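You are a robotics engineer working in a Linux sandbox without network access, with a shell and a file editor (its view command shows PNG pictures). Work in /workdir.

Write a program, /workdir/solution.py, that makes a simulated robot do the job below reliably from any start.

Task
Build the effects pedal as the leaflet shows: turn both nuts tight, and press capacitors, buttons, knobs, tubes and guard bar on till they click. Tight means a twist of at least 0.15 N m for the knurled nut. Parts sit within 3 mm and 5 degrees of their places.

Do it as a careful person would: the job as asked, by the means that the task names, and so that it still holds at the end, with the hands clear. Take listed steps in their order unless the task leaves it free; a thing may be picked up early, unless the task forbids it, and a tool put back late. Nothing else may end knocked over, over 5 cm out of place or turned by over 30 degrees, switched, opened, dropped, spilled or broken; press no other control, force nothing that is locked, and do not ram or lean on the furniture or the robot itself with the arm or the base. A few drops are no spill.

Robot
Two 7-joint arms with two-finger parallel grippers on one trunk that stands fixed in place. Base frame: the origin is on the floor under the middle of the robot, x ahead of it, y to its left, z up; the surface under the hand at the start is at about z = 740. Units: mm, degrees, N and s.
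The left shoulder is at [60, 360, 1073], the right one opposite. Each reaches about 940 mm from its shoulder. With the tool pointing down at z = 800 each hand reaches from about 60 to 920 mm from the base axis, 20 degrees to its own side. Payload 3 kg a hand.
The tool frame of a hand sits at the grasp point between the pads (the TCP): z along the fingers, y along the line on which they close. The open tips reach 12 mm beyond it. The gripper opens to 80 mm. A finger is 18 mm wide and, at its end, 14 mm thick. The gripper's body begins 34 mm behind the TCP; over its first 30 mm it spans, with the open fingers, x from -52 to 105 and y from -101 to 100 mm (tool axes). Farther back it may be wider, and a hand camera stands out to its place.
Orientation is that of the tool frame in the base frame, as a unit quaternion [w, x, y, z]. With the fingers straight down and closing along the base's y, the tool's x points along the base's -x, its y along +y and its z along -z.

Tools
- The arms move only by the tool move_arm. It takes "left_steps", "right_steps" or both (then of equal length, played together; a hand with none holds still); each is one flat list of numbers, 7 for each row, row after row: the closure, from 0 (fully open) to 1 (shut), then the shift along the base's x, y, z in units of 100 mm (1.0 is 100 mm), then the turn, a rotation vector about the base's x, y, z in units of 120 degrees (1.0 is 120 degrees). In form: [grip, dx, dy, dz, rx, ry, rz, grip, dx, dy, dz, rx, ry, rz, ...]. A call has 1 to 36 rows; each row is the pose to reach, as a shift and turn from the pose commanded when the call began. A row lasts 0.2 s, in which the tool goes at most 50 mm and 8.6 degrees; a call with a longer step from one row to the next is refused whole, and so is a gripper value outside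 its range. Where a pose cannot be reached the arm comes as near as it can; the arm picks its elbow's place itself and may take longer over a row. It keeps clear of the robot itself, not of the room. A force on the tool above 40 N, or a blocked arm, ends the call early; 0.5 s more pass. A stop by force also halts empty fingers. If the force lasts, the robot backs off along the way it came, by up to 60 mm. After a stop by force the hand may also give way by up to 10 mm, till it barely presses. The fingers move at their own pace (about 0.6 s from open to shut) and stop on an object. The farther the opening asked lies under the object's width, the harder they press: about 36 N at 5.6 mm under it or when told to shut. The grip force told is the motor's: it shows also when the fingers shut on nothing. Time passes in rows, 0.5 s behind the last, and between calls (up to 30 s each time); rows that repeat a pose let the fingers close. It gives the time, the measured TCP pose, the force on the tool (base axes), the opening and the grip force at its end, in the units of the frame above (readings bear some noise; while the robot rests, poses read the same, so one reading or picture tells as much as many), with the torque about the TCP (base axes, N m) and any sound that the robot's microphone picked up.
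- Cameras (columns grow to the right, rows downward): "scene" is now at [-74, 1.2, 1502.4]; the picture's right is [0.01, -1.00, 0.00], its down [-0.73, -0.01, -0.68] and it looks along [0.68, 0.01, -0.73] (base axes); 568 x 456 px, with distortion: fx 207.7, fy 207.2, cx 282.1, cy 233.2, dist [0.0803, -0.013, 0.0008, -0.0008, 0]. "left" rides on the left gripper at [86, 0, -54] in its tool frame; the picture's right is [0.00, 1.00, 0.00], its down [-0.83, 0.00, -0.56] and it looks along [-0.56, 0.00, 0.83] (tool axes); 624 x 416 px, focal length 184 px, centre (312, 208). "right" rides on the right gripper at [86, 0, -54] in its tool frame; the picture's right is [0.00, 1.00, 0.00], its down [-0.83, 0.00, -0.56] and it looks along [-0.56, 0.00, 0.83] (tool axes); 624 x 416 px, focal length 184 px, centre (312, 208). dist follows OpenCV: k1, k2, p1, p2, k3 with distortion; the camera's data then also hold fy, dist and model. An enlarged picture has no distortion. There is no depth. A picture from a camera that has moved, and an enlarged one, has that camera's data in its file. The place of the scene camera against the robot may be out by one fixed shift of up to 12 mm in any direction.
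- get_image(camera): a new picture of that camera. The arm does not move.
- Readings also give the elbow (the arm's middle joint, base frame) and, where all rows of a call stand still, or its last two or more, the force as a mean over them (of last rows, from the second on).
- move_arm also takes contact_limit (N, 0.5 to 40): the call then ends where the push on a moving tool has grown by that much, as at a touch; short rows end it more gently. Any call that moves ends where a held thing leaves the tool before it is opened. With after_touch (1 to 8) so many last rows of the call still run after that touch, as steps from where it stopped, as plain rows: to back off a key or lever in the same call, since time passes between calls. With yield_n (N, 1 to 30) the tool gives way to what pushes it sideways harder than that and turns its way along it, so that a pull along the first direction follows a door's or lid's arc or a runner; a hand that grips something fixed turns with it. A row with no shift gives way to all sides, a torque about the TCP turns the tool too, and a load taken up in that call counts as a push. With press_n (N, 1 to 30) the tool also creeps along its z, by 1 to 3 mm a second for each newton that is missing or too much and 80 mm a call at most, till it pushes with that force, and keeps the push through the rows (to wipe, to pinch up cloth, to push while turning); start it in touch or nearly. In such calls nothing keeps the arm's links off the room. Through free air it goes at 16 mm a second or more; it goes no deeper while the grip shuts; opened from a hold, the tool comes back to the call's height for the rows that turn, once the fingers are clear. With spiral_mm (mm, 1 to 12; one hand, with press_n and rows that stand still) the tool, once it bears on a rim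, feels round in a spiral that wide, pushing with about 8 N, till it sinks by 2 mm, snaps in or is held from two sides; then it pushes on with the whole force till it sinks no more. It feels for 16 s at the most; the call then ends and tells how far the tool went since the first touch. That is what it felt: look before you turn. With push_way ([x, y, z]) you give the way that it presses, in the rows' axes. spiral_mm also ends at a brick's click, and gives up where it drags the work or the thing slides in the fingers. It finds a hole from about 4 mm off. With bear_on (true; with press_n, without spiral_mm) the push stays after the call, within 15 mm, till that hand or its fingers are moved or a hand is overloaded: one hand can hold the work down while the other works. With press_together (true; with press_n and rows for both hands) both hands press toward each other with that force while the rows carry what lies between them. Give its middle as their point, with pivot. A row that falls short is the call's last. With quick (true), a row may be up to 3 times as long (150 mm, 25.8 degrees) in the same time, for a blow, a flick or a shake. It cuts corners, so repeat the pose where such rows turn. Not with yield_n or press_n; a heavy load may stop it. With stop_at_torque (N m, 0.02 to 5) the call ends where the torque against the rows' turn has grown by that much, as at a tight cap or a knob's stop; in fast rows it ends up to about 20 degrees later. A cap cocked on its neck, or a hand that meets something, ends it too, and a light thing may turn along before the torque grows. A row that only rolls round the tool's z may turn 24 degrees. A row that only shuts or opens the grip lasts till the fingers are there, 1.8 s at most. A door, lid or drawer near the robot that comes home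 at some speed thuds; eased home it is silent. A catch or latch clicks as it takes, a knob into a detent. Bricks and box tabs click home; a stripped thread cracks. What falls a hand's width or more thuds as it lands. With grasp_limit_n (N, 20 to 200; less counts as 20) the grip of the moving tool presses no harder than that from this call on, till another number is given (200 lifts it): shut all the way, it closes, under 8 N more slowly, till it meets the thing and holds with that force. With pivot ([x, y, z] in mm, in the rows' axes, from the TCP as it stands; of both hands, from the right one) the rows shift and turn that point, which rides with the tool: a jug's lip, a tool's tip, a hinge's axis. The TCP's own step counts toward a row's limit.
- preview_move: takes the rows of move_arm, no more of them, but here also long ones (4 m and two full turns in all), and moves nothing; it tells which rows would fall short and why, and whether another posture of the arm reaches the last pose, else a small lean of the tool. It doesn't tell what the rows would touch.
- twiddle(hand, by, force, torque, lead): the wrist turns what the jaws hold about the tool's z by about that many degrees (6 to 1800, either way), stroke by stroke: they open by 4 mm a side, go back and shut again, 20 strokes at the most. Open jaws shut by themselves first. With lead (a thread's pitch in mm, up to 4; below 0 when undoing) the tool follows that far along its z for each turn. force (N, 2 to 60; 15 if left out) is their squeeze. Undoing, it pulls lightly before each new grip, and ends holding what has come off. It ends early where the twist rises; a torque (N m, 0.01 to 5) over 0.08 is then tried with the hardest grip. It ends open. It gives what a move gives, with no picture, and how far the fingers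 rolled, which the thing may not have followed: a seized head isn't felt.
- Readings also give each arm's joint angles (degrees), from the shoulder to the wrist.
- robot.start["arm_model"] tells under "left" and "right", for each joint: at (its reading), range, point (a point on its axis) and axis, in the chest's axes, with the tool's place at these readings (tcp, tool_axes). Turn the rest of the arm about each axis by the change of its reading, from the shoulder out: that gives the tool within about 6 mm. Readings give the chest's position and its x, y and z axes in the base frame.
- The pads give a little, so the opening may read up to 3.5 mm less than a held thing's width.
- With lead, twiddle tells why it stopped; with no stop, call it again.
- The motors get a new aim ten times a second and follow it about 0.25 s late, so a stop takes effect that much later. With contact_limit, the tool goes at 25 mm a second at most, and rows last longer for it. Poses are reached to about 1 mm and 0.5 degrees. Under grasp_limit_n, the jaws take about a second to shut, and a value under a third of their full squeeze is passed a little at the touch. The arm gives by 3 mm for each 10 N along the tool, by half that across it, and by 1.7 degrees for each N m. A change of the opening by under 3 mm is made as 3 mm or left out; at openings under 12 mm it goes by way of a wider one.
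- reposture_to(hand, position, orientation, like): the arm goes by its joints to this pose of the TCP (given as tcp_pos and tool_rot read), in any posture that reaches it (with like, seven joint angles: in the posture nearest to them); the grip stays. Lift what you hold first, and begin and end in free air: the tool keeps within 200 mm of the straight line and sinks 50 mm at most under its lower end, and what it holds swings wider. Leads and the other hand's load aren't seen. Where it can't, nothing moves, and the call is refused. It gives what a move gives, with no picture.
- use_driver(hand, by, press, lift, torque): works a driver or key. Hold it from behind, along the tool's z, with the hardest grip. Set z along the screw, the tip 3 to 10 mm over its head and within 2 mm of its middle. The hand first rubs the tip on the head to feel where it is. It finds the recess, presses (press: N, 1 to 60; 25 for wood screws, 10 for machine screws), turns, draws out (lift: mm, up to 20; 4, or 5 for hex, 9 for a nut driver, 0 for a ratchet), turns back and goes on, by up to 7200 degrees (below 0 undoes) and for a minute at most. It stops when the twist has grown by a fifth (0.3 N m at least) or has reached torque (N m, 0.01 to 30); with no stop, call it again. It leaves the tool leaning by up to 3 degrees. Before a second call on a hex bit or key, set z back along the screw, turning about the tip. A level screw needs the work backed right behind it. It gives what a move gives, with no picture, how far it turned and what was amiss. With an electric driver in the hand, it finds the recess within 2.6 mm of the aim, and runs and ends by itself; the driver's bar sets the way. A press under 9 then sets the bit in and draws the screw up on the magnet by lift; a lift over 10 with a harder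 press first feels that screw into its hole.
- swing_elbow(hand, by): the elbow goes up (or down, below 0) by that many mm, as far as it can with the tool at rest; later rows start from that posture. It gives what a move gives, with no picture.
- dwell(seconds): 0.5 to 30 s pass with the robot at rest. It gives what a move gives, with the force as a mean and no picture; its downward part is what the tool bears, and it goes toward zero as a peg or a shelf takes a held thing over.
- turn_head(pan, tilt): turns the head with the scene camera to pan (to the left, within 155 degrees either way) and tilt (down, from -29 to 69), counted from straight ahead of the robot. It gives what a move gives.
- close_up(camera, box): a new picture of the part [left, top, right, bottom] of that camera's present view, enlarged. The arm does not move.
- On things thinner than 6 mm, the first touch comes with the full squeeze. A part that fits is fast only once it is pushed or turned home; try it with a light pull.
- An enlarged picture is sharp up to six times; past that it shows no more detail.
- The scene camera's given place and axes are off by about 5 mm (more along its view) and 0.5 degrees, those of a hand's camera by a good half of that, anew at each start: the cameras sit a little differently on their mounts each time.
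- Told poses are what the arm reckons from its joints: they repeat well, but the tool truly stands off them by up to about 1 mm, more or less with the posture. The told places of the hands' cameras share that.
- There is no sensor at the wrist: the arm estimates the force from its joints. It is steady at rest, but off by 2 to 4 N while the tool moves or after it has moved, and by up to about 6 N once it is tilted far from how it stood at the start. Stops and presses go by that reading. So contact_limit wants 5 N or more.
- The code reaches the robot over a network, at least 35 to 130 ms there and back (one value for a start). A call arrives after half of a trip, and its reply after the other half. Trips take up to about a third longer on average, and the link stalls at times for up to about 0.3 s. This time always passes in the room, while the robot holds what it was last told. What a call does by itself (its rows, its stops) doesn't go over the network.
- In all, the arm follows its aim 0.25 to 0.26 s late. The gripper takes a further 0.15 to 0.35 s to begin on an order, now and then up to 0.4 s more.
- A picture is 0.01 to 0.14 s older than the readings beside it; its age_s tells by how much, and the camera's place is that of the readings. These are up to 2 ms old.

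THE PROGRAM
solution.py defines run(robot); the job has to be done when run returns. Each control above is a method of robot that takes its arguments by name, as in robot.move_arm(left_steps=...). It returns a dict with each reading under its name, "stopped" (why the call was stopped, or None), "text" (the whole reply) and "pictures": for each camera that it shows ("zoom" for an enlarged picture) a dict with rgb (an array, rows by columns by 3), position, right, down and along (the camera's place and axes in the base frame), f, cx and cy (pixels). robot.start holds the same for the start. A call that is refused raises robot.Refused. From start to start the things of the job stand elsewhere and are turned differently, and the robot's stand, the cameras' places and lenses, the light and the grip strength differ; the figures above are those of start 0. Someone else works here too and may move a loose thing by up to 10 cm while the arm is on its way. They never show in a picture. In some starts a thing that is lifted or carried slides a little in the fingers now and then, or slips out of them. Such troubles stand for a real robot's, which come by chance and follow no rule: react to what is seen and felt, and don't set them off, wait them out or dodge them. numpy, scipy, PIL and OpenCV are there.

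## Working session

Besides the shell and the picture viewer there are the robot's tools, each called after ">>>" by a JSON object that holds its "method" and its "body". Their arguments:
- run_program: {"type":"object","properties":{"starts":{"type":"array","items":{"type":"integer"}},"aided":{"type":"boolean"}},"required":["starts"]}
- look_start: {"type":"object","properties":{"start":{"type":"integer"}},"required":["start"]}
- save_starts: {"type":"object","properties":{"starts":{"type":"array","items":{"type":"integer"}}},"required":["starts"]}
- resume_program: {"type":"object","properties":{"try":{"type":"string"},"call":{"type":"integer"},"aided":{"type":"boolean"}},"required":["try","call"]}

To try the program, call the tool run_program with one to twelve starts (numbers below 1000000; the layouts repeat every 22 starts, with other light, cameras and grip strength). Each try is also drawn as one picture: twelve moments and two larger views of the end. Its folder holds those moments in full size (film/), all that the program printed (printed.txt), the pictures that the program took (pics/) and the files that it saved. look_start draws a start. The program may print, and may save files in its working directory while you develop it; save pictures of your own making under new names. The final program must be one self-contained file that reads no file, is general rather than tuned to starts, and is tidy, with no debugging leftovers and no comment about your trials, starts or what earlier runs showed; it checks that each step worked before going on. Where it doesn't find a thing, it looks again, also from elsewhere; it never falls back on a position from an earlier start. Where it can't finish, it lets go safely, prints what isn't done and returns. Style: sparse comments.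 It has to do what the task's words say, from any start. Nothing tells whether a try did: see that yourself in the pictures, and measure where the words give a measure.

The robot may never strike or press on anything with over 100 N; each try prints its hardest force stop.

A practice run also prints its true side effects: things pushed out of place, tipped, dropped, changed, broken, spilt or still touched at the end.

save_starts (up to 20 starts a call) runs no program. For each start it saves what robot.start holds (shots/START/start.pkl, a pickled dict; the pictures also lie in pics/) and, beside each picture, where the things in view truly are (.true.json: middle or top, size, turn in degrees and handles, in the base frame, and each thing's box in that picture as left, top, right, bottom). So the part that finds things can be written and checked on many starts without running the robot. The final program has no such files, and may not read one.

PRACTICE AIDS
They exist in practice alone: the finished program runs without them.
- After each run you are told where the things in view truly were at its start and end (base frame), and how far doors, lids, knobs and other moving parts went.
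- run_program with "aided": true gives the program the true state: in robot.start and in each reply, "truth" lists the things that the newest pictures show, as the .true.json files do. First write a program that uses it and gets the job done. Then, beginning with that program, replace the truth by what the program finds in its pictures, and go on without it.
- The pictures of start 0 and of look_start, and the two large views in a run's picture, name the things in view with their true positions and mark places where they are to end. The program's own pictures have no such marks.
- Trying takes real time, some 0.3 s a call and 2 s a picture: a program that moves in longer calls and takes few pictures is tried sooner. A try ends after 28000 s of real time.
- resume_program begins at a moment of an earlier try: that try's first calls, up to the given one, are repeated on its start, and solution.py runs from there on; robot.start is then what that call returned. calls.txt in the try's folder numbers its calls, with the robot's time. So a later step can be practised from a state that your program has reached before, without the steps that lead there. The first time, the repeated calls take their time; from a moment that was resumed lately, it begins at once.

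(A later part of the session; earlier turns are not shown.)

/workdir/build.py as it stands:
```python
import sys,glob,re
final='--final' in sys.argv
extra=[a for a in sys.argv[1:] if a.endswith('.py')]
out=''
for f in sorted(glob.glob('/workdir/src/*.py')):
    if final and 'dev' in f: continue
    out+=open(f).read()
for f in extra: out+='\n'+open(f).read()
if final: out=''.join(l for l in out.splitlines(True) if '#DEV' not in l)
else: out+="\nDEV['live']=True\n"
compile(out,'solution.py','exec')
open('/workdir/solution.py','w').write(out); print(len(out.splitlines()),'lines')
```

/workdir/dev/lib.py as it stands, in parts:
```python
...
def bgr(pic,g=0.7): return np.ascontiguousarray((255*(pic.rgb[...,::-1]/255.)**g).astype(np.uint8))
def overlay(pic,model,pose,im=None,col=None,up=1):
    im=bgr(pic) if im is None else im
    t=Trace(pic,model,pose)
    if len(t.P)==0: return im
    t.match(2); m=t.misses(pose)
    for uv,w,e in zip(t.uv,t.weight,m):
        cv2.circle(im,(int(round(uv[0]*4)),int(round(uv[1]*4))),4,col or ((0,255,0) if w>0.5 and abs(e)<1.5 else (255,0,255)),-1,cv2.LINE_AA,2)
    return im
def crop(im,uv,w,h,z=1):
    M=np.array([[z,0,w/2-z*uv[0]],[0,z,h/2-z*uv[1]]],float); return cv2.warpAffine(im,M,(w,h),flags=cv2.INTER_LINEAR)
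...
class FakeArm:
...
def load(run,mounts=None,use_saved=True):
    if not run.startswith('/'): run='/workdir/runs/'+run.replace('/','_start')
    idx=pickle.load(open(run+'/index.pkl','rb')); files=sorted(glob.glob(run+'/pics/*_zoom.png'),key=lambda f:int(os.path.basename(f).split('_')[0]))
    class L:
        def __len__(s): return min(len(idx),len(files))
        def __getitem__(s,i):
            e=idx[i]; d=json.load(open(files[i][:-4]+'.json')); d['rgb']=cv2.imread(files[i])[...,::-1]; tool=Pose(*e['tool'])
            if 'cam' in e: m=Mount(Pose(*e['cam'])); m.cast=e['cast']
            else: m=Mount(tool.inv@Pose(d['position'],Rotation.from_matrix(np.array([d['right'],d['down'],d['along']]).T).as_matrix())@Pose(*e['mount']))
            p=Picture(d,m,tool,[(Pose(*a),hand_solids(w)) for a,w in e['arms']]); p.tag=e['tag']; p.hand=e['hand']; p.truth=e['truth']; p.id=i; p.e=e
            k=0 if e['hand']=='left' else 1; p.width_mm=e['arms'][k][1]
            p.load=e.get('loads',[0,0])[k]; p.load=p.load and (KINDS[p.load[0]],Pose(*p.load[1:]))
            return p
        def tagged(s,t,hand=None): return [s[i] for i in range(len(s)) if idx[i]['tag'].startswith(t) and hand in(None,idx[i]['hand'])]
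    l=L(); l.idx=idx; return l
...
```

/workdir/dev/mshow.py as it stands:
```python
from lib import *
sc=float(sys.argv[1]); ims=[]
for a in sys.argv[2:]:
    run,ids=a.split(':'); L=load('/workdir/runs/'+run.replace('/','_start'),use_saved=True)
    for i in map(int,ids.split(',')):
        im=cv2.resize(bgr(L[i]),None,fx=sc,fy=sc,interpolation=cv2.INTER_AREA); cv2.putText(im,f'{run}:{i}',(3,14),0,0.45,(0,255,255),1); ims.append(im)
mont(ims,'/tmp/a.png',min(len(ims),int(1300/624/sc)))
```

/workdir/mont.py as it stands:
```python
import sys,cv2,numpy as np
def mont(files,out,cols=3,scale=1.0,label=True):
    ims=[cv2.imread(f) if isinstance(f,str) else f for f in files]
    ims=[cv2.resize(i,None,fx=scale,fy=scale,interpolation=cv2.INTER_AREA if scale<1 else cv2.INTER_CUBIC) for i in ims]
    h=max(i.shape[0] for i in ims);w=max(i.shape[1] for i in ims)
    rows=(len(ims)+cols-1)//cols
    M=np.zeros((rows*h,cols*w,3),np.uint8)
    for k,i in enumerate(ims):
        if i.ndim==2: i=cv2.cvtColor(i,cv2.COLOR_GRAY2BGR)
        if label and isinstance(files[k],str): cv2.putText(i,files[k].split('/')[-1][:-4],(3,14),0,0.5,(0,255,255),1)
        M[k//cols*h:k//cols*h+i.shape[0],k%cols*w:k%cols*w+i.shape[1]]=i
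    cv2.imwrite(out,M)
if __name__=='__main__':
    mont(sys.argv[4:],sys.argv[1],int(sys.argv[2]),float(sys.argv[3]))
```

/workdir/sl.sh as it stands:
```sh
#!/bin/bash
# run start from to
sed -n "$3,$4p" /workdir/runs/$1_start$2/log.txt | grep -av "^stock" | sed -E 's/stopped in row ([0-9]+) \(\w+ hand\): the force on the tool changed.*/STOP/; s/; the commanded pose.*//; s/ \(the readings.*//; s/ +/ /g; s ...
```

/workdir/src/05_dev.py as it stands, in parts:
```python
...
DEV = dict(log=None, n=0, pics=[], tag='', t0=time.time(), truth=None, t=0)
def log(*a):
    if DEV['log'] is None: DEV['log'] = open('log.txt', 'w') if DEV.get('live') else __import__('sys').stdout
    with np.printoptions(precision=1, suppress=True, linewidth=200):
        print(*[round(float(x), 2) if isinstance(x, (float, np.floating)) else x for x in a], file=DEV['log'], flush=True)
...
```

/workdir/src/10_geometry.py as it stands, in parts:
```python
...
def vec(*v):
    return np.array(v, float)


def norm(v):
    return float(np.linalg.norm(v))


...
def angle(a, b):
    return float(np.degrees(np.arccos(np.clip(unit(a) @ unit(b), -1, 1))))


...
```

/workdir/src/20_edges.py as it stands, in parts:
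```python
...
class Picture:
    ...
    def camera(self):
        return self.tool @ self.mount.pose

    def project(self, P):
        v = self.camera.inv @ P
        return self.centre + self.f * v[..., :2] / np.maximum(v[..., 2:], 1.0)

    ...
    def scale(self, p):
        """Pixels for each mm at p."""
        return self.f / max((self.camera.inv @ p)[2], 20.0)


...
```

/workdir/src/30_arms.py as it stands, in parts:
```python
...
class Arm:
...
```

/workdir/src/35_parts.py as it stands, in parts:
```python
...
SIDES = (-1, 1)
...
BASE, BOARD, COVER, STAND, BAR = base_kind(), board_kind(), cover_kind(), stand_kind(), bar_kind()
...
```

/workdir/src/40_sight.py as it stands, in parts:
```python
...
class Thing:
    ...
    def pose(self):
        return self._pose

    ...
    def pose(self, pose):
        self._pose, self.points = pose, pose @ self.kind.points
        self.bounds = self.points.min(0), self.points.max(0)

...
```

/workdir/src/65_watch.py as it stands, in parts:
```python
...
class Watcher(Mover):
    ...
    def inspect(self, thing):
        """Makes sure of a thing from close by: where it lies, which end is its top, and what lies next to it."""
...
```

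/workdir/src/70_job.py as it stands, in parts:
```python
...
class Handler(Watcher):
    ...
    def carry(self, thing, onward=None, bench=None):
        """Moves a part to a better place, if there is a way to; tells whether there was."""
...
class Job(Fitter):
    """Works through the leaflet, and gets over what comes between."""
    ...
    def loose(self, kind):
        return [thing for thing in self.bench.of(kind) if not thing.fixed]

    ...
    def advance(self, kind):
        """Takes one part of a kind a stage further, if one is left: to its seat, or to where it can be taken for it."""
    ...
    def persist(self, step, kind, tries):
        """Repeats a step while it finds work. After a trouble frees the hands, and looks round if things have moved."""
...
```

```bash
cd /workdir && cat > dev/b9.py <<'EOF'
from lib import *
ims=[]
for a in sys.argv[1:]:
    run,ids=a.split(':'); L=load(run)
    for i in map(int,ids.split(',')):
        p=L[i]; kind,ih=p.load; pose=p.tool@ih
        t=[t for t in p.truth if 'guard' in t['name']]
        print(run,i,'believed',pose.p,angle(pose.axis,Z),'true',t and (t[0]['centre'],t[0]['tilt'],t[0]['yaw']), 'tool',p.tool.R[:,0],p.tool.axis)
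        im=overlay(p,BAR.untoned,pose); uv=p.project(pose@vec(*[(0,58*s,-30) for s in SIDES]))
        near=np.argmin([norm(pose@vec(0,58*s,0)-p.camera.p) for s in SIDES])
        ims.append(np.vstack([crop(bgr(p),uv[near],300,300,2),crop(im,uv[near],300,300,2)]))
cv2.imwrite('/tmp/a.png',np.hstack(ims))
EOF
grep -a "^pedal" runs/022_start34/log.txt | tail -3; cd dev; python b9.py 022/54:147,148 022/76:145,146 022/36:190,191
```

```text
pedal [141] 0.51 0.87 [-0.4 -0.4 -0.1  0.  -0.  -0.2] z -0.16
pedal [141, 142] 0.52 1.68 [ 0.   0.3 -0.1  0.  -0.   0. ] z -0.29
pedal [143] 0.48 1.0 [ 0.5 -0.4  0.1 -0.   0.  -0. ] z -0.16
022/54 147 believed [794.38  26.28 914.72] 0.24487588535178376 true ([793.0, 28.0, 905.0], 3, -93.0) tool [0.05 1.   0.  ] [ 0.17 -0.01 -0.99]
022/54 148 believed [796.91  86.21 853.42] 0.32816578577089467 true ([796.0, 88.0, 844.0], 2, -93.0) tool [0.05 1.   0.  ] [ 0.17 -0.01 -0.98]
022/76 145 believed [798.68  31.3  913.97] 0.6289433769850767 true ([798.0, 33.0, 904.0], 1, -89.0) tool [-0.02  1.    0.01] [ 0.19  0.01 -0.98]
022/76 146 believed [796.03  93.15 854.27] 0.1851042918535509 true ([796.0, 95.0, 845.0], 1, -89.0) tool [-0.01  1.    0.  ] [ 0.18  0.01 -0.98]
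022/36 190 believed [644.08  50.13 913.79] 0.3676221602699884 true ([643.0, 48.0, 903.0], 2, 91.0) tool [ 0.01 -1.   -0.01] [-0.01  0.01 -1.  ]
022/36 191 believed [644.14 -10.77 853.69] 0.22505082071255478 true ([643.0, -13.0, 843.0], 2, 91.0) tool [ 0.01 -1.   -0.01] [-0.    0.01 -1.  ]
```

View /tmp/a.png

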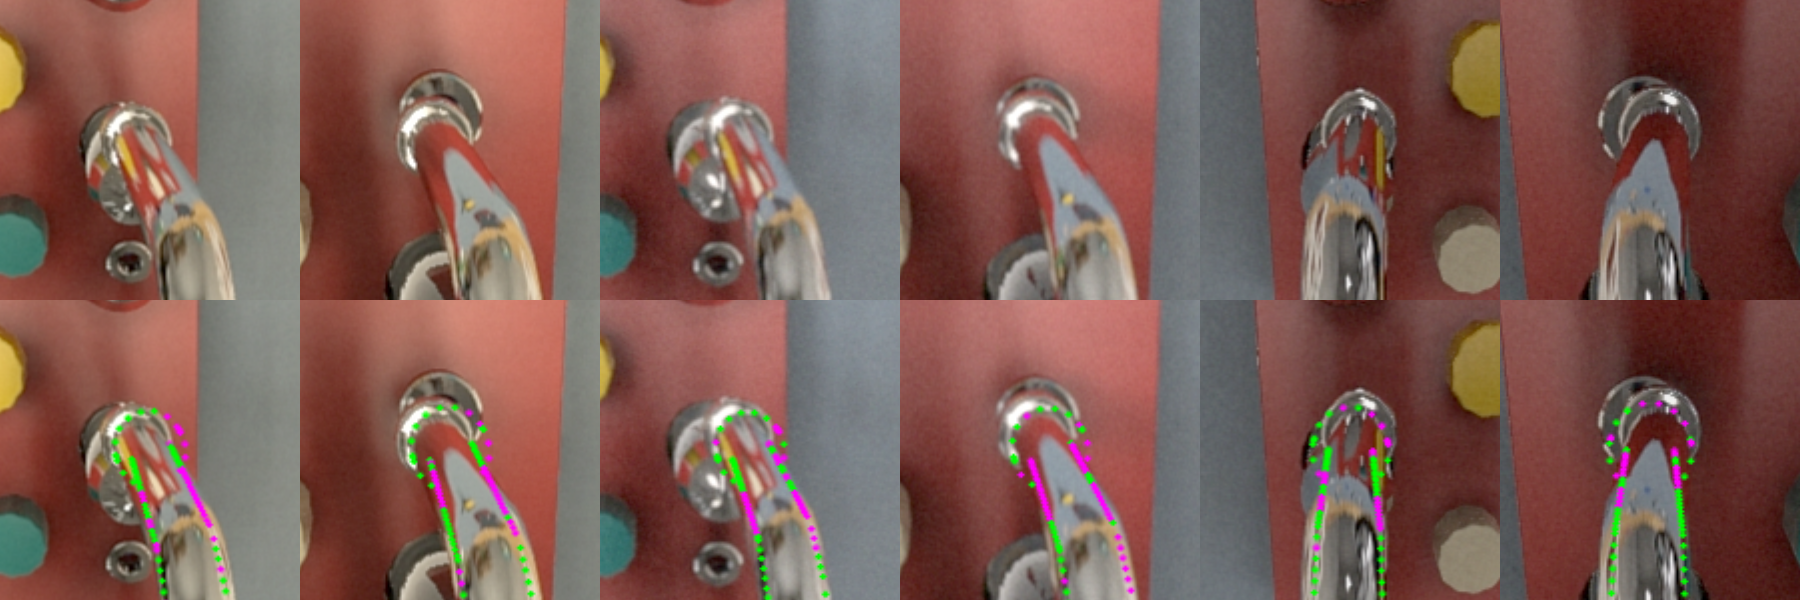

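```bash
cd /workdir && ./sl.sh 022 36 968 998 170; echo; ./sl.sh 022 34 $(grep -an "PLAN guard" runs/022_start34/log.txt | cut -d: -f1) 2000 150 | tail -32; cd dev; python mshow.py 0.7 022/54:148,149,150 022/36:191,192,193
```

```text
 .832 move r [642.9,-8.7,863.3] F [0.2,-0.1,-2.7] w 6.8 j [16,38,17,96,-14,47,-51] 
 .833 move r [642.3,-8.9,860.6] F [0.2,0.0,-3.5] w 6.8 j [16,38,17,96,-14,47,-51] 
 .834 move r [643.1,-8.8,858.9] F [0.3,1.0,-2.2] w 6.8 j [16,39,17,95,-14,47,-51] {cl} STOP
lower guard bar [-1.5 0.4 4.4] False aim [-2. 0.6]
 .835 move r [642.9,-8.2,862.5] F [0.0,0.5,-4.1] w 6.8 j [16,38,17,95,-14,47,-51] 
 .836 move r [645.8,-8.0,865.2] F [0.2,-1.0,-3.5] w 6.8 j [16,39,17,95,-14,48,-51] 
 .837 move r [645.9,-7.4,862.4] F [0.7,-0.1,-2.4] w 6.8 j [16,39,17,95,-14,47,-51] 
 .838 move r [646.9,-7.6,861.4] F [-0.1,-0.6,-1.6] w 6.8 j [15,39,17,94,-13,48,-52] 
 .839 move r [646.9,-7.4,858.2] F [0.2,-1.7,-1.4] w 6.8 j [16,39,17,94,-14,47,-51] {cl} STOP
lower guard bar [2.3 1.8 3.7] False aim [1.6 1.6]
 .840 move r [646.7,-7.4,858.2] F [1.2,-1.8,2.6] w 6.8 j [16,39,17,94,-14,47,-51] 
pressed [ 1.2 -1.8 2.6] [-0.2 0. 0. ] aim [ 0. 0. -3.] False
 .841 move r [648.1,-7.4,857.8] F [2.1,-3.1,7.0] w 6.8 j [16,40,16,94,-14,47,-51] 
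pressed [ 2.1 -3.1 7. ] [ 1.2 0. -0.4] aim [ 0.2 0. -6. ] False
 .842 move r [648.6,-7.3,857.5] F [3.7,-2.9,10.9] w 6.8 j [16,40,16,94,-14,46,-51] 
pressed [ 3.7 -2.9 10.9] [ 1.7 0.1 -0.7] aim [-0.8 0. -9. ] False
 .843 move r [649.1,-7.0,857.1] F [4.6,-3.2,15.6] w 6.8 j [16,40,16,94,-14,46,-51] 
pressed [ 4.6 -3.2 15.6] [ 2.2 0.4 -1.1] aim [ -2.2 -0.1 -12. ] False
 .844 move r [647.0,-7.4,856.4] F [4.8,-3.1,19.6] w 6.8 j [16,39,16,95,-14,46,-51] 
pressed [ 4.8 -3.1 19.6] [ 0.1 0. -1.8] aim [ -3.9 -0.4 -15. ] False
 .845 move r [648.0,-7.1,856.0] F [6.5,-3.9,21.9] w 6.8 j [16,39,16,95,-14,46,-51] 
pressed [ 6.5 -3.9 21.9] [ 1.1 0.3 -2.2] aim [ -4. -0.4 -18. ] False
 .846 move r [648.2,-7.1,855.5] F [8.1,-1.8,25.6] w 6.8 j [16,39,16,95,-15,45,-51] 
pressed [ 8.1 -1.8 25.6] [ 1.3 0.3 -2.7] aim [ -4.9 -0.6 -21. ] False
 .847 move r [646.3,-7.3,850.7] F [6.4,0.2,22.2] w 6.8 j [16,40,16,95,-15,45,-50] 
pressed [ 6.4 0.2 22.2] [-0.6 0.1 -7.5] aim [ -5.9 -0.9 -24. ] False
 .848 move r [645.1,-7.3,850.6] F [0.3,0.5,-1.7] w 6.8 j [16,40,17,95,-14,46,-51] 
 .849 move r [645.1,-7.3,850.7] F [0.2,0.4,-1.5] w 13.0 j [16,40,17,95,-14,46,-51] 
 .850 move r [646.2,-7.4,913.4] F [-0.1,1.3,-2.0] w 13.0 j [15,34,18,94,-12,52,-52] heard: thud
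pedal [192] 0.48 1.0 [-0.1 -0.1 0.1 -0. -0. 0.1] z 0.05
member guard bar 0.12 1.0 [ 0.5 0. -1. -0.3 3. -0.1]

 .824 move r [840.9,-240.8,814.3] F [-0.2,2.4,-0.6] w 6.9 j [-10,63,30,67,-36,47,-64] 
 .825 move r [840.7,-240.8,824.4] F [0.1,1.3,-1.8] w 6.9 j [-11,62,30,68,-36,48,-64] 
 .826 move r [840.4,-240.4,856.2] F [0.6,1.4,-2.3] w 6.9 j [-12,59,32,69,-36,51,-64] 
 .827 move r [796.4,-9.8,905.3] F [1.3,0.9,-2.0] w 6.9 j [9,62,33,54,-38,62,-50] 
pedal [141] 0.51 0.87 [-0.4 -0.4 -0.1 0. -0. -0.2] z -0.16
 .829 move r [795.5,-10.1,875.7] F [0.3,0.2,-1.3] w 6.9 j [8,63,32,56,-38,58,-49] 
pedal [141,142] 0.52 1.68 [ 0. 0.3 -0.1 0. -0. 0. ] z -0.29
member cover 0.44 1.48 [0.5 0. 0. 0. 0. 0.1]
 .831 move r [795.8,-9.3,869.1] F [-0.4,1.5,-0.5] w 6.9 j [9,65,32,55,-38,59,-49] 
 .832 move r [796.0,-9.5,867.6] F [-0.3,0.0,-1.4] w 6.9 j [8,64,32,55,-38,58,-49] 
 .833 move r [795.9,-9.4,864.2] F [0.5,0.7,-3.0] w 6.9 j [9,65,32,55,-38,58,-49] 
 .834 move r [796.8,-9.2,858.5] F [-0.2,1.0,0.9] w 6.9 j [9,66,31,54,-38,58,-49] {cl} STOP
lower guard bar [1. 0.4 3.2] False aim [0. 0.]
 .835 move r [796.4,-9.1,858.4] F [2.2,1.2,4.3] w 6.9 j [9,65,31,54,-38,58,-49] 
pressed [2.2 1.2 4.3] [-0.4 0.1 -0.1] aim [ 0. 0. -3.] False
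 .836 move r [796.8,-9.1,858.3] F [-1.6,1.8,8.9] w 6.9 j [9,66,31,54,-38,58,-49] 
pressed [-1.6 1.8 8.9] [ 0. 0.1 -0.2] aim [ 0.3 -0.1 -6. ] False
 .837 move r [796.8,-9.2,858.3] F [-0.8,1.6,11.6] w 6.9 j [9,65,31,54,-38,58,-49] 
pressed [-0.8 1.6 11.6] [ 0. 0. -0.2] aim [ 0.3 -0.2 -9. ] False
 .838 move r [797.1,-9.1,858.2] F [-2.9,0.6,15.9] w 6.9 j [9,65,31,54,-38,57,-49] 
pressed [-2.9 0.6 15.9] [ 0.3 0.1 -0.3] aim [ 0.3 -0.2 -12. ] False
 .839 move r [798.1,-8.8,857.6] F [-2.6,0.2,20.4] w 6.9 j [9,66,31,54,-38,57,-49] 
pressed [-2.6 0.2 20.4] [ 1.3 0.4 -0.9] aim [ 0.1 -0.2 -15. ] False
 .840 move r [797.3,-9.1,856.8] F [-3.3,0.4,22.3] w 6.9 j [9,65,31,55,-38,57,-49] heard: snap
pressed [-3.3 0.4 22.3] [ 0.5 0.1 -1.7] aim [ -1. -0.6 -18. ] True
 .841 move r [797.1,-9.1,857.0] F [3.4,4.0,-0.3] w 6.9 j [9,66,31,54,-38,58,-49] 
 .842 move r [797.3,-9.1,856.9] F [-1.2,1.7,-0.5] w 12.9 j [9,66,31,54,-38,58,-49] 
 .843 move r [785.0,-9.4,917.5] F [-0.8,0.1,0.3] w 12.9 j [7,58,32,60,-36,60,-48] 
pedal [143] 0.48 1.0 [ 0.5 -0.4 0.1 -0. 0. -0. ] z -0.16
member guard bar 0.44 1.0 [-0.1 -0.8 4. 1.4 0.6 -0.2]
DONE guard bar TRUE d [-0. 1.8 -6.4] tilt 0 yaw -90.0 t 1502.4
 .845 move r [549.7,-560.3,969.1] F [1.1,1.4,-1.8] w 12.9 j [-42,4,20,129,-1,46,-21] 
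```

View /tmp/a.png

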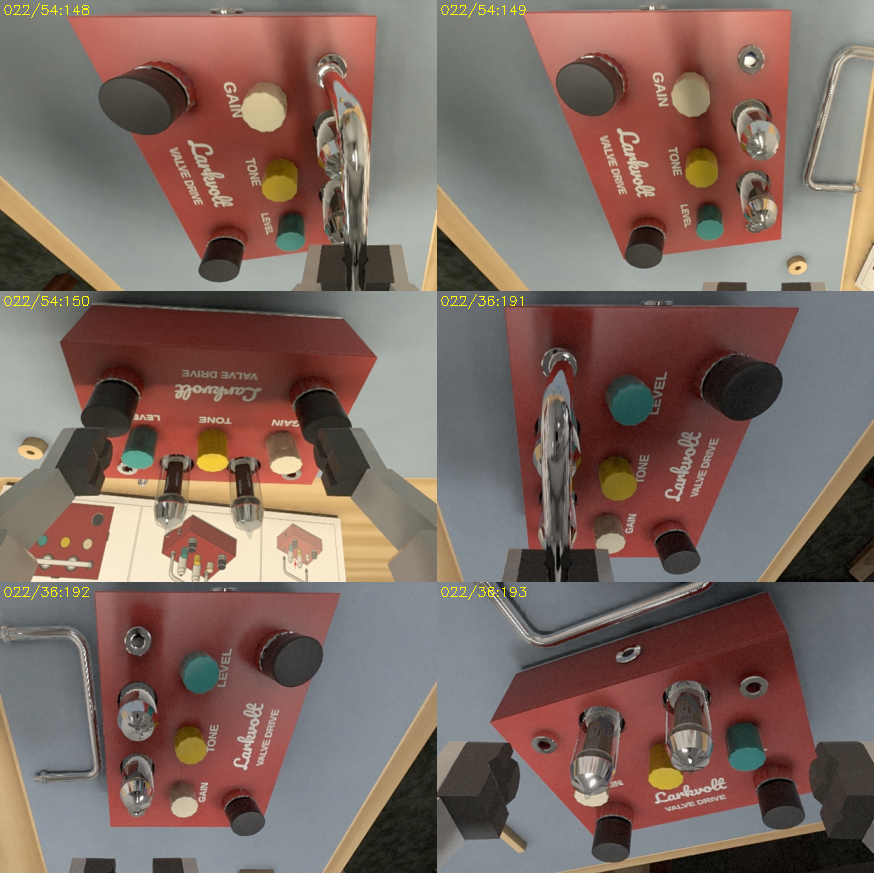

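```bash
cd /workdir && python - <<'EOF'
import pickle
idx=pickle.load(open('runs/022_start36/index.pkl','rb'))
print([t for t in idx[191]['truth'] if 'guard' in t['name'] or 'cover' in t['name']])
print([t for t in idx[163]['truth'] if 'guard' in t['name']])
EOF
cat > dev/x_lie.py <<'EOF'
def tb():
    ts = {t['name']: t for t in DEV['truth'] or []}
    b, c = ts.get('guard bar'), ts.get('pedal cover')
    if b and c: log('   TB', np.array(b['centre']) - c['centre'] - vec(40, 0, 49), 'tilt', b['tilt'], 'yaw', b['yaw'] - c['yaw'], {k: v for k, v in b.items() if k in ('size', 'up', 'axes', 'top')})
_play = Arm.play
def play(self, poses, **o):
    r = _play(self, poses, **o)
    if self.load and self.load.kind is BAR and self.in_hand.R[2, 2] < -0.6: tb()
    return r
Arm.play = play
def work(self):
    self.persist(self.set_up, None, 3)
    self.persist(lambda: self.advance(COVER), COVER, 4)
    bar = self.loose(BAR)[0]
    def topple():
        self.inspect(bar); self.carry(bar)
    self.persist(topple, BAR, 1)
    self.persist(lambda: self.advance(BAR), BAR, 3)
Job.work = work
EOF
python build.py dev/x_lie.py
```

```text
[{'name': 'pedal cover', 'centre': [605.0, -10.0, 778.0], 'size': [160.0, 124.0, 47.0], 'yaw': -90.0, 'tilt': 0, 'foot_top_z': [755.0, 802.0], 'handles': [[663.0, -34.0, 793.0]]}, {'name': 'guard bar', 'centre': [643.0, -13.0, 843.0], 'size': [127.0, 11.0, 63.0], 'yaw': 91.0, 'tilt': 2, 'foot_top_z': [810.0, 875.0]}]
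[{'name': 'guard bar', 'centre': [690.0, -240.0, 783.0], 'size': [127.0, 11.0, 63.0], 'yaw': -90.0, 'tilt': 0, 'foot_top_z': [752.0, 815.0]}]
2541 lines
```

>>> {"method": "run_program", "body": {"starts": [10,14,2,5], "aided": true}}

```text
start 10: the program ran to its end; ended at 366 s after 225 calls; force stops 0; side effects: none; picture: runs/023_start10/film.png
truly, at the start (base frame, mm): circuit board middle [606.0, 185.0, 770.0], turned -63.0 degrees; transformer middle [756.0, 224.0, 761.0], turned -105.0 degrees; pedal cover middle [822.0, 339.0, 772.0], turned -176.0 degrees; blue capacitor middle [658.0, 90.0, 756.0], turned -4.0 degrees; blue capacitor middle [892.0, -90.0, 756.0], turned -31.0 degrees; knurled nut middle [729.0, -54.0, 754.0], turned 161.0 degrees; knurled nut middle [567.0, 51.0, 754.0], turned 19.0 degrees; foot button middle [627.0, -41.0, 756.0], turned 35.0 degrees; foot button middle [622.0, 72.0, 756.0], turned -178.0 degrees; cream knob middle [863.0, 155.0, 757.0], turned 161.0 degrees; yellow knob middle [809.0, -102.0, 757.0], turned 172.0 degrees; teal knob middle [546.0, -109.0, 749.0], turned -75.0 degrees; amplifier tube middle [580.0, -22.0, 759.0], turned 110.0 degrees; amplifier tube middle [659.0, -150.0, 759.0], turned -170.0 degrees; guard bar middle [840.0, -140.0, 783.0], turned -90.0 degrees; pedal base middle [755.0, 90.0, 783.0], turned -90.0 degrees
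truly, at the end (base frame, mm): circuit board middle [606.0, 185.0, 770.0], turned -63.0 degrees; transformer middle [756.0, 224.0, 761.0], turned -105.0 degrees; pedal cover middle [756.0, 91.0, 778.0], turned -90.0 degrees; blue capacitor middle [658.0, 90.0, 756.0], turned -4.0 degrees; blue capacitor middle [892.0, -90.0, 756.0], turned -31.0 degrees; knurled nut middle [729.0, -54.0, 754.0], turned 161.0 degrees; knurled nut middle [567.0, 51.0, 754.0], turned 19.0 degrees; foot button middle [627.0, -41.0, 756.0], turned 35.0 degrees; foot button middle [622.0, 72.0, 756.0], turned -178.0 degrees; cream knob middle [875.0, 159.0, 757.0], turned 144.0 degrees; yellow knob middle [809.0, -102.0, 757.0], turned 172.0 degrees; teal knob middle [546.0, -109.0, 749.0], turned -75.0 degrees; amplifier tube middle [580.0, -22.0, 759.0], turned 110.0 degrees; amplifier tube middle [658.0, -150.0, 759.0], turned -170.0 degrees; guard bar middle [879.0, 99.0, 761.0], turned -77.0 degrees
Not done: circuit board, transformer, capacitor, capacitor, nut, nut, button, button, cream knob, yellow knob, teal knob, tube, tube, guard bar

start 14: the program ran to its end; ended at 333 s after 177 calls; force stops 0; side effects: none; picture: runs/023_start14/film.png
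truly, at the start (base frame, mm): circuit board middle [500.0, 235.0, 778.0], turned -90.0 degrees; transformer middle [426.0, 60.0, 761.0], turned 135.0 degrees; pedal cover middle [640.0, 235.0, 772.0], turned -90.0 degrees; blue capacitor middle [557.0, 128.0, 756.0], turned 40.0 degrees; blue capacitor middle [639.0, -190.0, 756.0], turned 91.0 degrees; knurled nut middle [457.0, 120.0, 754.0], turned -40.0 degrees; knurled nut middle [704.0, -94.0, 754.0], turned 100.0 degrees; foot button middle [428.0, -43.0, 756.0], turned 3.0 degrees; foot button middle [703.0, -8.0, 756.0], turned -161.0 degrees; cream knob middle [731.0, -226.0, 757.0], turned 178.0 degrees; yellow knob middle [416.0, -233.0, 757.0], turned -129.0 degrees; teal knob middle [732.0, 129.0, 757.0], turned -60.0 degrees; amplifier tube middle [591.0, -241.0, 759.0], turned 3.0 degrees; amplifier tube middle [498.0, -247.0, 759.0], turned 88.0 degrees; guard bar middle [690.0, -240.0, 783.0], turned -90.0 degrees; pedal base middle [605.0, -10.0, 783.0], turned -90.0 degrees
truly, at the end (base frame, mm): circuit board middle [500.0, 235.0, 778.0], turned -90.0 degrees; transformer middle [426.0, 60.0, 761.0], turned 135.0 degrees; pedal cover middle [605.0, -11.0, 778.0], turned -90.0 degrees; blue capacitor middle [557.0, 128.0, 756.0], turned 40.0 degrees; blue capacitor middle [639.0, -190.0, 756.0], turned 91.0 degrees; knurled nut middle [457.0, 120.0, 754.0], turned -40.0 degrees; knurled nut middle [704.0, -94.0, 754.0], turned 100.0 degrees; foot button middle [428.0, -43.0, 756.0], turned 3.0 degrees; foot button middle [703.0, -8.0, 756.0], turned -161.0 degrees; cream knob middle [731.0, -226.0, 757.0], turned 178.0 degrees; yellow knob middle [416.0, -233.0, 757.0], turned -129.0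 degrees; teal knob middle [732.0, 129.0, 757.0], turned -60.0 degrees; amplifier tube middle [591.0, -241.0, 759.0], turned 3.0 degrees; amplifier tube middle [498.0, -247.0, 759.0], turned 88.0 degrees; guard bar middle [653.0, 38.0, 780.0], turned -66.0 degrees; teal t-shirt middle [879.0, 482.0, 783.0], its own corners (two of the hem, then the upper outer ends) [[971.0, 492.0, 743.0], [868.0, 467.0, 743.0], [962.0, 594.0, 755.0], [947.0, 423.0, 741.0]], the middle of its top edge [769.0, 514.0, 745.0], 12% lying open
Not done: circuit board, transformer, capacitor, capacitor, nut, nut, button, button, cream knob, yellow knob, teal knob, tube, tube, guard bar

start 2: the program ran to its end; ended at 197 s after 118 calls; force stops 0; side effects: none; picture: runs/023_start2/film.png
truly, at the start (base frame, mm): circuit board middle [470.0, 158.0, 777.0], turned 146.0 degrees; transformer middle [602.0, 65.0, 761.0], turned -80.0 degrees; pedal cover middle [640.0, 185.0, 772.0], turned -90.0 degrees; blue capacitor middle [643.0, -300.0, 756.0], turned -68.0 degrees; blue capacitor middle [730.0, 77.0, 756.0], turned 22.0 degrees; knurled nut middle [569.0, -246.0, 754.0], turned -115.0 degrees; knurled nut middle [575.0, -301.0, 754.0], turned 31.0 degrees; foot button middle [444.0, -123.0, 756.0], turned -98.0 degrees; foot button middle [404.0, -173.0, 752.0], turned -9.0 degrees; cream knob middle [735.0, -142.0, 757.0], turned 66.0 degrees; yellow knob middle [436.0, -256.0, 757.0], turned 78.0 degrees; teal knob middle [659.0, -178.0, 757.0], turned 74.0 degrees; amplifier tube middle [456.0, -29.0, 759.0], turned -164.0 degrees; amplifier tube middle [705.0, -62.0, 759.0], turned 136.0 degrees; guard bar middle [690.0, -290.0, 783.0], turned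 -90.0 degrees; pedal base middle [605.0, -60.0, 783.0], turned -90.0 degrees
truly, at the end (base frame, mm): circuit board middle [470.0, 158.0, 777.0], turned 146.0 degrees; transformer middle [602.0, 65.0, 761.0], turned -80.0 degrees; pedal cover middle [605.0, -59.0, 778.0], turned -90.0 degrees; blue capacitor middle [643.0, -300.0, 756.0], turned -68.0 degrees; blue capacitor middle [730.0, 77.0, 756.0], turned 22.0 degrees; knurled nut middle [569.0, -246.0, 754.0], turned -115.0 degrees; knurled nut middle [575.0, -301.0, 754.0], turned 31.0 degrees; foot button middle [444.0, -123.0, 756.0], turned -98.0 degrees; foot button middle [404.0, -173.0, 752.0], turned -9.0 degrees; cream knob middle [735.0, -142.0, 757.0], turned 66.0 degrees; yellow knob middle [436.0, -256.0, 757.0], turned 78.0 degrees; teal knob middle [659.0, -178.0, 757.0], turned 74.0 degrees; amplifier tube middle [456.0, -29.0, 759.0], turned -164.0 degrees; amplifier tube middle [705.0, -62.0, 759.0], turned 136.0 degrees; guard bar middle [645.0, -59.0, 827.0], turned -90.0 degrees; blue plug middle [871.0, -547.0, 746.0], turned 90.0 degrees
Not done: circuit board, transformer, capacitor, capacitor, nut, nut, button, button, cream knob, yellow knob, teal knob, tube, tube

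start 5: the program ran to its end; ended at 198 s after 119 calls; force stops 0; side effects: none; picture: runs/023_start5/film.png
truly, at the start (base frame, mm): circuit board middle [600.0, 235.0, 778.0], turned -90.0 degrees; transformer middle [767.0, -130.0, 761.0], turned -2.0 degrees; pedal cover middle [740.0, 235.0, 772.0], turned -90.0 degrees; blue capacitor middle [550.0, 26.0, 756.0], turned -59.0 degrees; blue capacitor middle [579.0, 135.0, 756.0], turned -45.0 degrees; knurled nut middle [686.0, 123.0, 754.0], turned -165.0 degrees; knurled nut middle [592.0, -75.0, 754.0], turned -61.0 degrees; foot button middle [835.0, -65.0, 756.0], turned -71.0 degrees; foot button middle [525.0, -80.0, 756.0], turned -178.0 degrees; cream knob middle [625.0, -202.0, 757.0], turned 141.0 degrees; yellow knob middle [755.0, -262.0, 757.0], turned -70.0 degrees; teal knob middle [816.0, 52.0, 757.0], turned -85.0 degrees; amplifier tube middle [581.0, -121.0, 759.0], turned -93.0 degrees; amplifier tube middle [683.0, -174.0, 759.0], turned -43.0 degrees; guard bar middle [790.0, -240.0, 783.0], turned -90.0 degrees; pedal base middle [705.0, -10.0, 783.0], turned -90.0 degrees
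truly, at the end (base frame, mm): circuit board middle [600.0, 235.0, 778.0], turned -90.0 degrees; transformer middle [767.0, -130.0, 761.0], turned -2.0 degrees; pedal cover middle [706.0, -9.0, 778.0], turned -90.0 degrees; blue capacitor middle [550.0, 26.0, 756.0], turned -59.0 degrees; blue capacitor middle [579.0, 135.0, 756.0], turned -45.0 degrees; knurled nut middle [686.0, 123.0, 754.0], turned -165.0 degrees; knurled nut middle [592.0, -75.0, 754.0], turned -61.0 degrees; foot button middle [835.0, -65.0, 756.0], turned -71.0 degrees; foot button middle [525.0, -80.0, 756.0], turned -178.0 degrees; cream knob middle [625.0, -202.0, 757.0], turned 141.0 degrees; yellow knob middle [755.0, -262.0, 757.0], turned -70.0 degrees; teal knob middle [816.0, 52.0, 757.0], turned -85.0 degrees; amplifier tube middle [582.0, -121.0, 759.0], turned -93.0 degrees; amplifier tube middle [683.0, -174.0, 759.0], turned -43.0 degrees; guard bar middle [746.0, -9.0, 827.0], turned -90.0 degrees
Not done: circuit board, transformer, capacitor, capacitor, nut, nut, button, button, cream knob, yellow knob, teal knob, tube, tube
```

```bash
cd /workdir; for s in 10 14; do echo == $s; grep -a -A200 "^handover" runs/023_start$s/log.txt | grep -av "^ *\.[0-9]\|^stock" | awk '/TB/{t=$0; next} /^lower|^pressed/{print $0 " | " t; next} {if(t!=""&&/^member cover/)print t; print}' | sed -E 's/ +/ /g; s/\{.*\}//; s/aim \[[^]]*\] False//' | cut -c1-150 | head -34; done; for s in 2 5; do grep -a "^CARRY\|^PLAN g\|^lower g\|^handover\|TB" runs/023_start$s/log.txt | head -8 | cut -c1-150; done
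```

```text
== 10
handover 40 0.75 0.91 [ 0.6 0.7 -0.4 -2. 1.4 0.8] TRUE d [-0.6 -5.2 -5. ] tilt 48 yaw -11.0
pedal [41] 0.86 0.82 [ 0.5 1.2 0.3 0.1 -0. 0.4] z 0.39
pedal [41, 42] 0.79 1.49 [ 0.1 -0.1 0.4 0. 0. 0.1] z 0.75
 TB [-1. 2. 19.] tilt 1 yaw 0.0 
member cover 0.83 1.45 [-0. 0. 0. 0. 0. 0.]
lower guard bar [-0.3 0.2 6.9] False aim [0. 0.] | TB [-1. 2. 7.] tilt 1 yaw 0.0 
lower guard bar [0.7 0.2 6.9] False aim [ 0.4 -0.2] | TB [0. 2. 7.] tilt 2 yaw 0.0 
lower guard bar [-0.3 -0.5 7. ] False aim [-0.8 -1. ] | TB [-2. 1. 7.] tilt 2 yaw 0.0 
lower guard bar [-0.5 2.1 7.1] False aim [-1.4 1.4] | TB [-2. 4. 7.] tilt 2 yaw 0.0 
lower guard bar [-0.6 -1.9 7. ] False aim [-1.4 -1.4] | TB [-3. 0. 7.] tilt 3 yaw 0.0 
lower guard bar [-2.2 0. 7. ] False aim [-2.4 0.2] | TB [-4. 2. 7.] tilt 4 yaw 0.0 
lower guard bar [ 3.1 -1.3 6.7] False aim [ 2.2 -0.8] | TB [1. 1. 6.] tilt 5 yaw 0.0 
RETRY
pedal [43] 0.85 0.82 [-0.1 0.2 -0.4 -0. -0. -0. ] z 0.37
pedal [43, 44] 0.73 1.49 [ 0.1 -0.5 0.2 0. 0. 0. ] z 0.61
 TB [-2. 2. 20.] tilt 4 yaw 0.0 
member cover 0.73 1.45 [ 0. -0. 0. 0. 0. 0.]
lower guard bar [0.6 0.1 6.8] False aim [0. 0.] | TB [-3. 2. 7.] tilt 6 yaw 0.0 
lower guard bar [ 0.3 -0.4 6.9] False aim [-0.6 0. ] | TB [-4. 1. 6.] tilt 7 yaw 0.0 
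lower guard bar [-0.4 0.3 1.7] False aim [-1. 0.4] | TB [-5. 2. 1.] tilt 9 yaw 0.0 
pressed [-1.5 2. 5.3] [0.2 0. 0. ]  | TB [-5. 2. 1.] tilt 9 yaw 0.0 
pressed [0.1 2.4 8.8] [ 0.6 0. -0.1]  | TB [-5. 2. 1.] tilt 9 yaw 0.0 
pressed [ 0.9 2.2 12.6] [ 0.9 -0.1 -0.2]  | TB [-4. 2. 1.] tilt 10 yaw 0.0 
pressed [ 2.1 2.5 15.9] [ 1. -0.1 -0.3]  | TB [-4. 2. 1.] tilt 10 yaw 0.0 
pressed [ 3. 1.3 21.1] [ 1.2 -0.1 -0.3]  | TB [-4. 2. 1.] tilt 10 yaw 0.0 
pressed [ 3.9 1.2 24. ] [ 0.8 -0.2 -0.2]  | TB [-5. 2. 1.] tilt 10 yaw 0.0 
pressed [ 5.1 1.1 28.1] [ 1.4 -0.2 -0.4]  | TB [-4. 2. 1.] tilt 11 yaw 0.0 
pressed [ 5.9 1.1 32.1] [ 1.1 -0.2 -0.5]  | TB [-4. 2. 1.] tilt 11 yaw 0.0 
pressed [ 6.1 -0.2 34.3] [ 1. -0.2 -0.6]  | TB [-5. 2. 1.] tilt 11 yaw 0.0 
pressed [ 6.2 -0.4 35.2] [ 0.3 -0.2 -0.8]  | TB [-5. 2. 1.] tilt 10 yaw 0.0 
pressed [ 6.1 -0.3 35.4] [ 0.3 -0.2 -0.8]  | TB [-5. 2. 1.] tilt 10 yaw 0.0 
pressed [ 5.3 -0.3 33.6] [ 1.1 -0.1 -0.8]  | TB [-5. 2. 1.] tilt 11 yaw 0.0 
pressed [ 6.5 1.1 35.4] [-0.8 -0.3 -1. ]  | TB [-6. 2. 1.] tilt 9 yaw 0.0 
pressed [ 5.9 -1.8 34.7] [-1.3 -0.3 -0.9]  | TB [-6. 2. 1.] tilt 9 yaw 0.0 
== 14
handover 36 0.73 1.0 [ 0. 1.6 -0.6 -0.6 1.1 0.7] TRUE d [ 0.2 -7.9 -5. ] tilt 50 yaw -15.0
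pedal [37] 0.83 0.8 [ 0.4 -0.1 -0.1 -0. -0.1 -0. ] z -0.09
pedal [37, 38] 0.77 1.48 [ 0. 0.1 0.1 0. -0. -0.1] z -0.0
 TB [-1. -1. 19.] tilt 5 yaw 0.0 
member cover 0.83 1.44 [ 0. -0.2 -0. -0. -0. 0.1]
lower guard bar [-0.2 -0.5 8.2] False aim [0. 0.] | TB [-3. 0. 7.] tilt 6 yaw 0.0 
lower guard bar [0.5 0.3 8.3] False aim [0.2 0.6] | TB [-3. 1. 6.] tilt 7 yaw 0.0 
lower guard bar [-0.9 1.4 2.2] False aim [-0.8 1. ] | TB [-6. 2. 1.] tilt 12 yaw 0.0 
pressed [-1.4 -1.2 3.8] [ 1.3 -0.1 -0.4]  | TB [-6. 2. 1.] tilt 13 yaw 0.0 
pressed [-0.2 -1.2 8.1] [ 1.2 -0.1 -0.4]  | TB [-6. 2. 1.] tilt 13 yaw 0.0 
pressed [ 0.4 -1. 12.5] [ 1.4 -0.1 -0.5]  | TB [-6. 3. 1.] tilt 13 yaw 0.0 
pressed [ 1.5 -0.8 16.4] [ 1.7 -0.1 -0.7]  | TB [-5. 3. 1.] tilt 14 yaw 0.0 
pressed [ 2.6 -1.1 20.5] [ 0.6 -0.3 -1.1]  | TB [-6. 2. 1.] tilt 13 yaw 0.0 
pressed [ 3.5 -0.2 23.6] [ 1.5 -0.4 -1.6]  | TB [-6. 2. 1.] tilt 14 yaw 0.0 
pressed [ 3.8 -0.1 26.4] [ 1.7 -0.4 -2.5]  | TB [-6. 2. 1.] tilt 14 yaw 0.0 
TROUBLE the guard bar slipped out of the left hand
see guard bar [39] 0.38 [651.2 -1.5 839.3] [ 6.4 9.4 0.8 3. -0.6 0.4] tilt 3.03 TRUE d [ 6.8 35.5 -52.3] tilt 35 yaw -76.0
TROUBLE the guard bar is not where it was seen
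pedal [40] 0.82 1.0 [-0.4 -0.4 -0.2 0. 0. -0. ] z -0.16
see guard bar [58] 0.04 [746.2 64.5 754.1] [-10.5 0.5 0.2 0.8 -0.1 -0.6] tilt 90.18 TRUE d [-93.2 -26.5 25.9] tilt 17 yaw -66.0
TROUBLE the guard bar is not where it was seen
CARRY guard bar ('right', 3.3, 22, 42) to [ 489.7 -190.   767.1]
   TB [  44. -231.  -33.] tilt 2 yaw 0.0 {'size': [127.0, 11.0, 63.0]}
   TB [  44. -231.   -2.] tilt 2 yaw -1.0 {'size': [127.0, 11.0, 63.0]}
   TB [-156. -138.  -20.] tilt 70 yaw 90.0 {'size': [127.0, 11.0, 63.0]}
   TB [-155. -138.  -46.] tilt 70 yaw 90.0 {'size': [127.0, 11.0, 63.0]}
   TB [-156. -138.  -49.] tilt 70 yaw 90.0 {'size': [127.0, 11.0, 63.0]}
   TB [-155. -138.  -51.] tilt 70 yaw 90.0 {'size': [127.0, 11.0, 63.0]}
   TB [-156. -138.  -64.] tilt 70 yaw 90.0 {'size': [127.0, 11.0, 63.0]}
CARRY guard bar ('right', 3.3, 22, 42) to [ 709.1 -304.4  767.2]
   TB [  44. -230.  -34.] tilt 0 yaw 0.0 {'size': [127.0, 11.0, 63.0]}
   TB [  44. -230.   -1.] tilt 0 yaw 0.0 {'size': [127.0, 11.0, 63.0]}
   TB [ -46. -294.  -21.] tilt 71 yaw 0.0 {'size': [127.0, 11.0, 63.0]}
   TB [ -45. -294.  -46.] tilt 71 yaw 0.0 {'size': [127.0, 11.0, 63.0]}
   TB [ -45. -294.  -49.] tilt 71 yaw 0.0 {'size': [127.0, 11.0, 63.0]}
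   TB [ -46. -294.  -50.] tilt 72 yaw 0.0 {'size': [127.0, 11.0, 63.0]}
   TB [ -45. -293.  -65.] tilt 71 yaw 0.0 {'size': [127.0, 11.0, 63.0]}
```

```bash
cd /workdir && cat > dev/b10.py <<'EOF'
from lib import *
data=[]
for f in sorted(glob.glob('/workdir/runs/02[0-3]_start*')):
    L=load(f)
    for i,e in enumerate(L.idx):
        k=0 if e['hand']=='left' else 1; l=e['loads'][k]
        if l and l[0]=='guard bar' and l[2][2,2]<-0.6 and abs(l[2][0,1])>0.9: data.append((f[-11:],i))
print(len(data)); pickle.dump(data,open('/tmp/bars.pkl','wb'))
ims=[]
for f,i in data:
    p=load('/workdir/runs/'+f[f.index('02'):])[i]; kind,ih=p.load; pose=p.tool@ih
    tips=pose@vec(*[(0,58*s,-29) for s in SIDES]); near=np.argmin(np.linalg.norm(tips-p.camera.p,axis=1))
    im=crop(bgr(p),p.project(tips[near]),150,150,6/p.scale(tips[near])); cv2.putText(im,f'{f[f.index("02")+1:].replace("_start","/")}:{i}',(2,12),0,0.4,(0,255,255)); cv2.circle(im,(75,75),1,(0,255,0),-1); ims.append(im)
ims+= [0*ims[0]]*(-len(ims)%12)
cv2.imwrite('/tmp/a.png',np.vstack([np.hstack(ims[k:k+12]) for k in range(0,len(ims),12)]))
EOF
cd dev; python b10.py
```

```text
68
```

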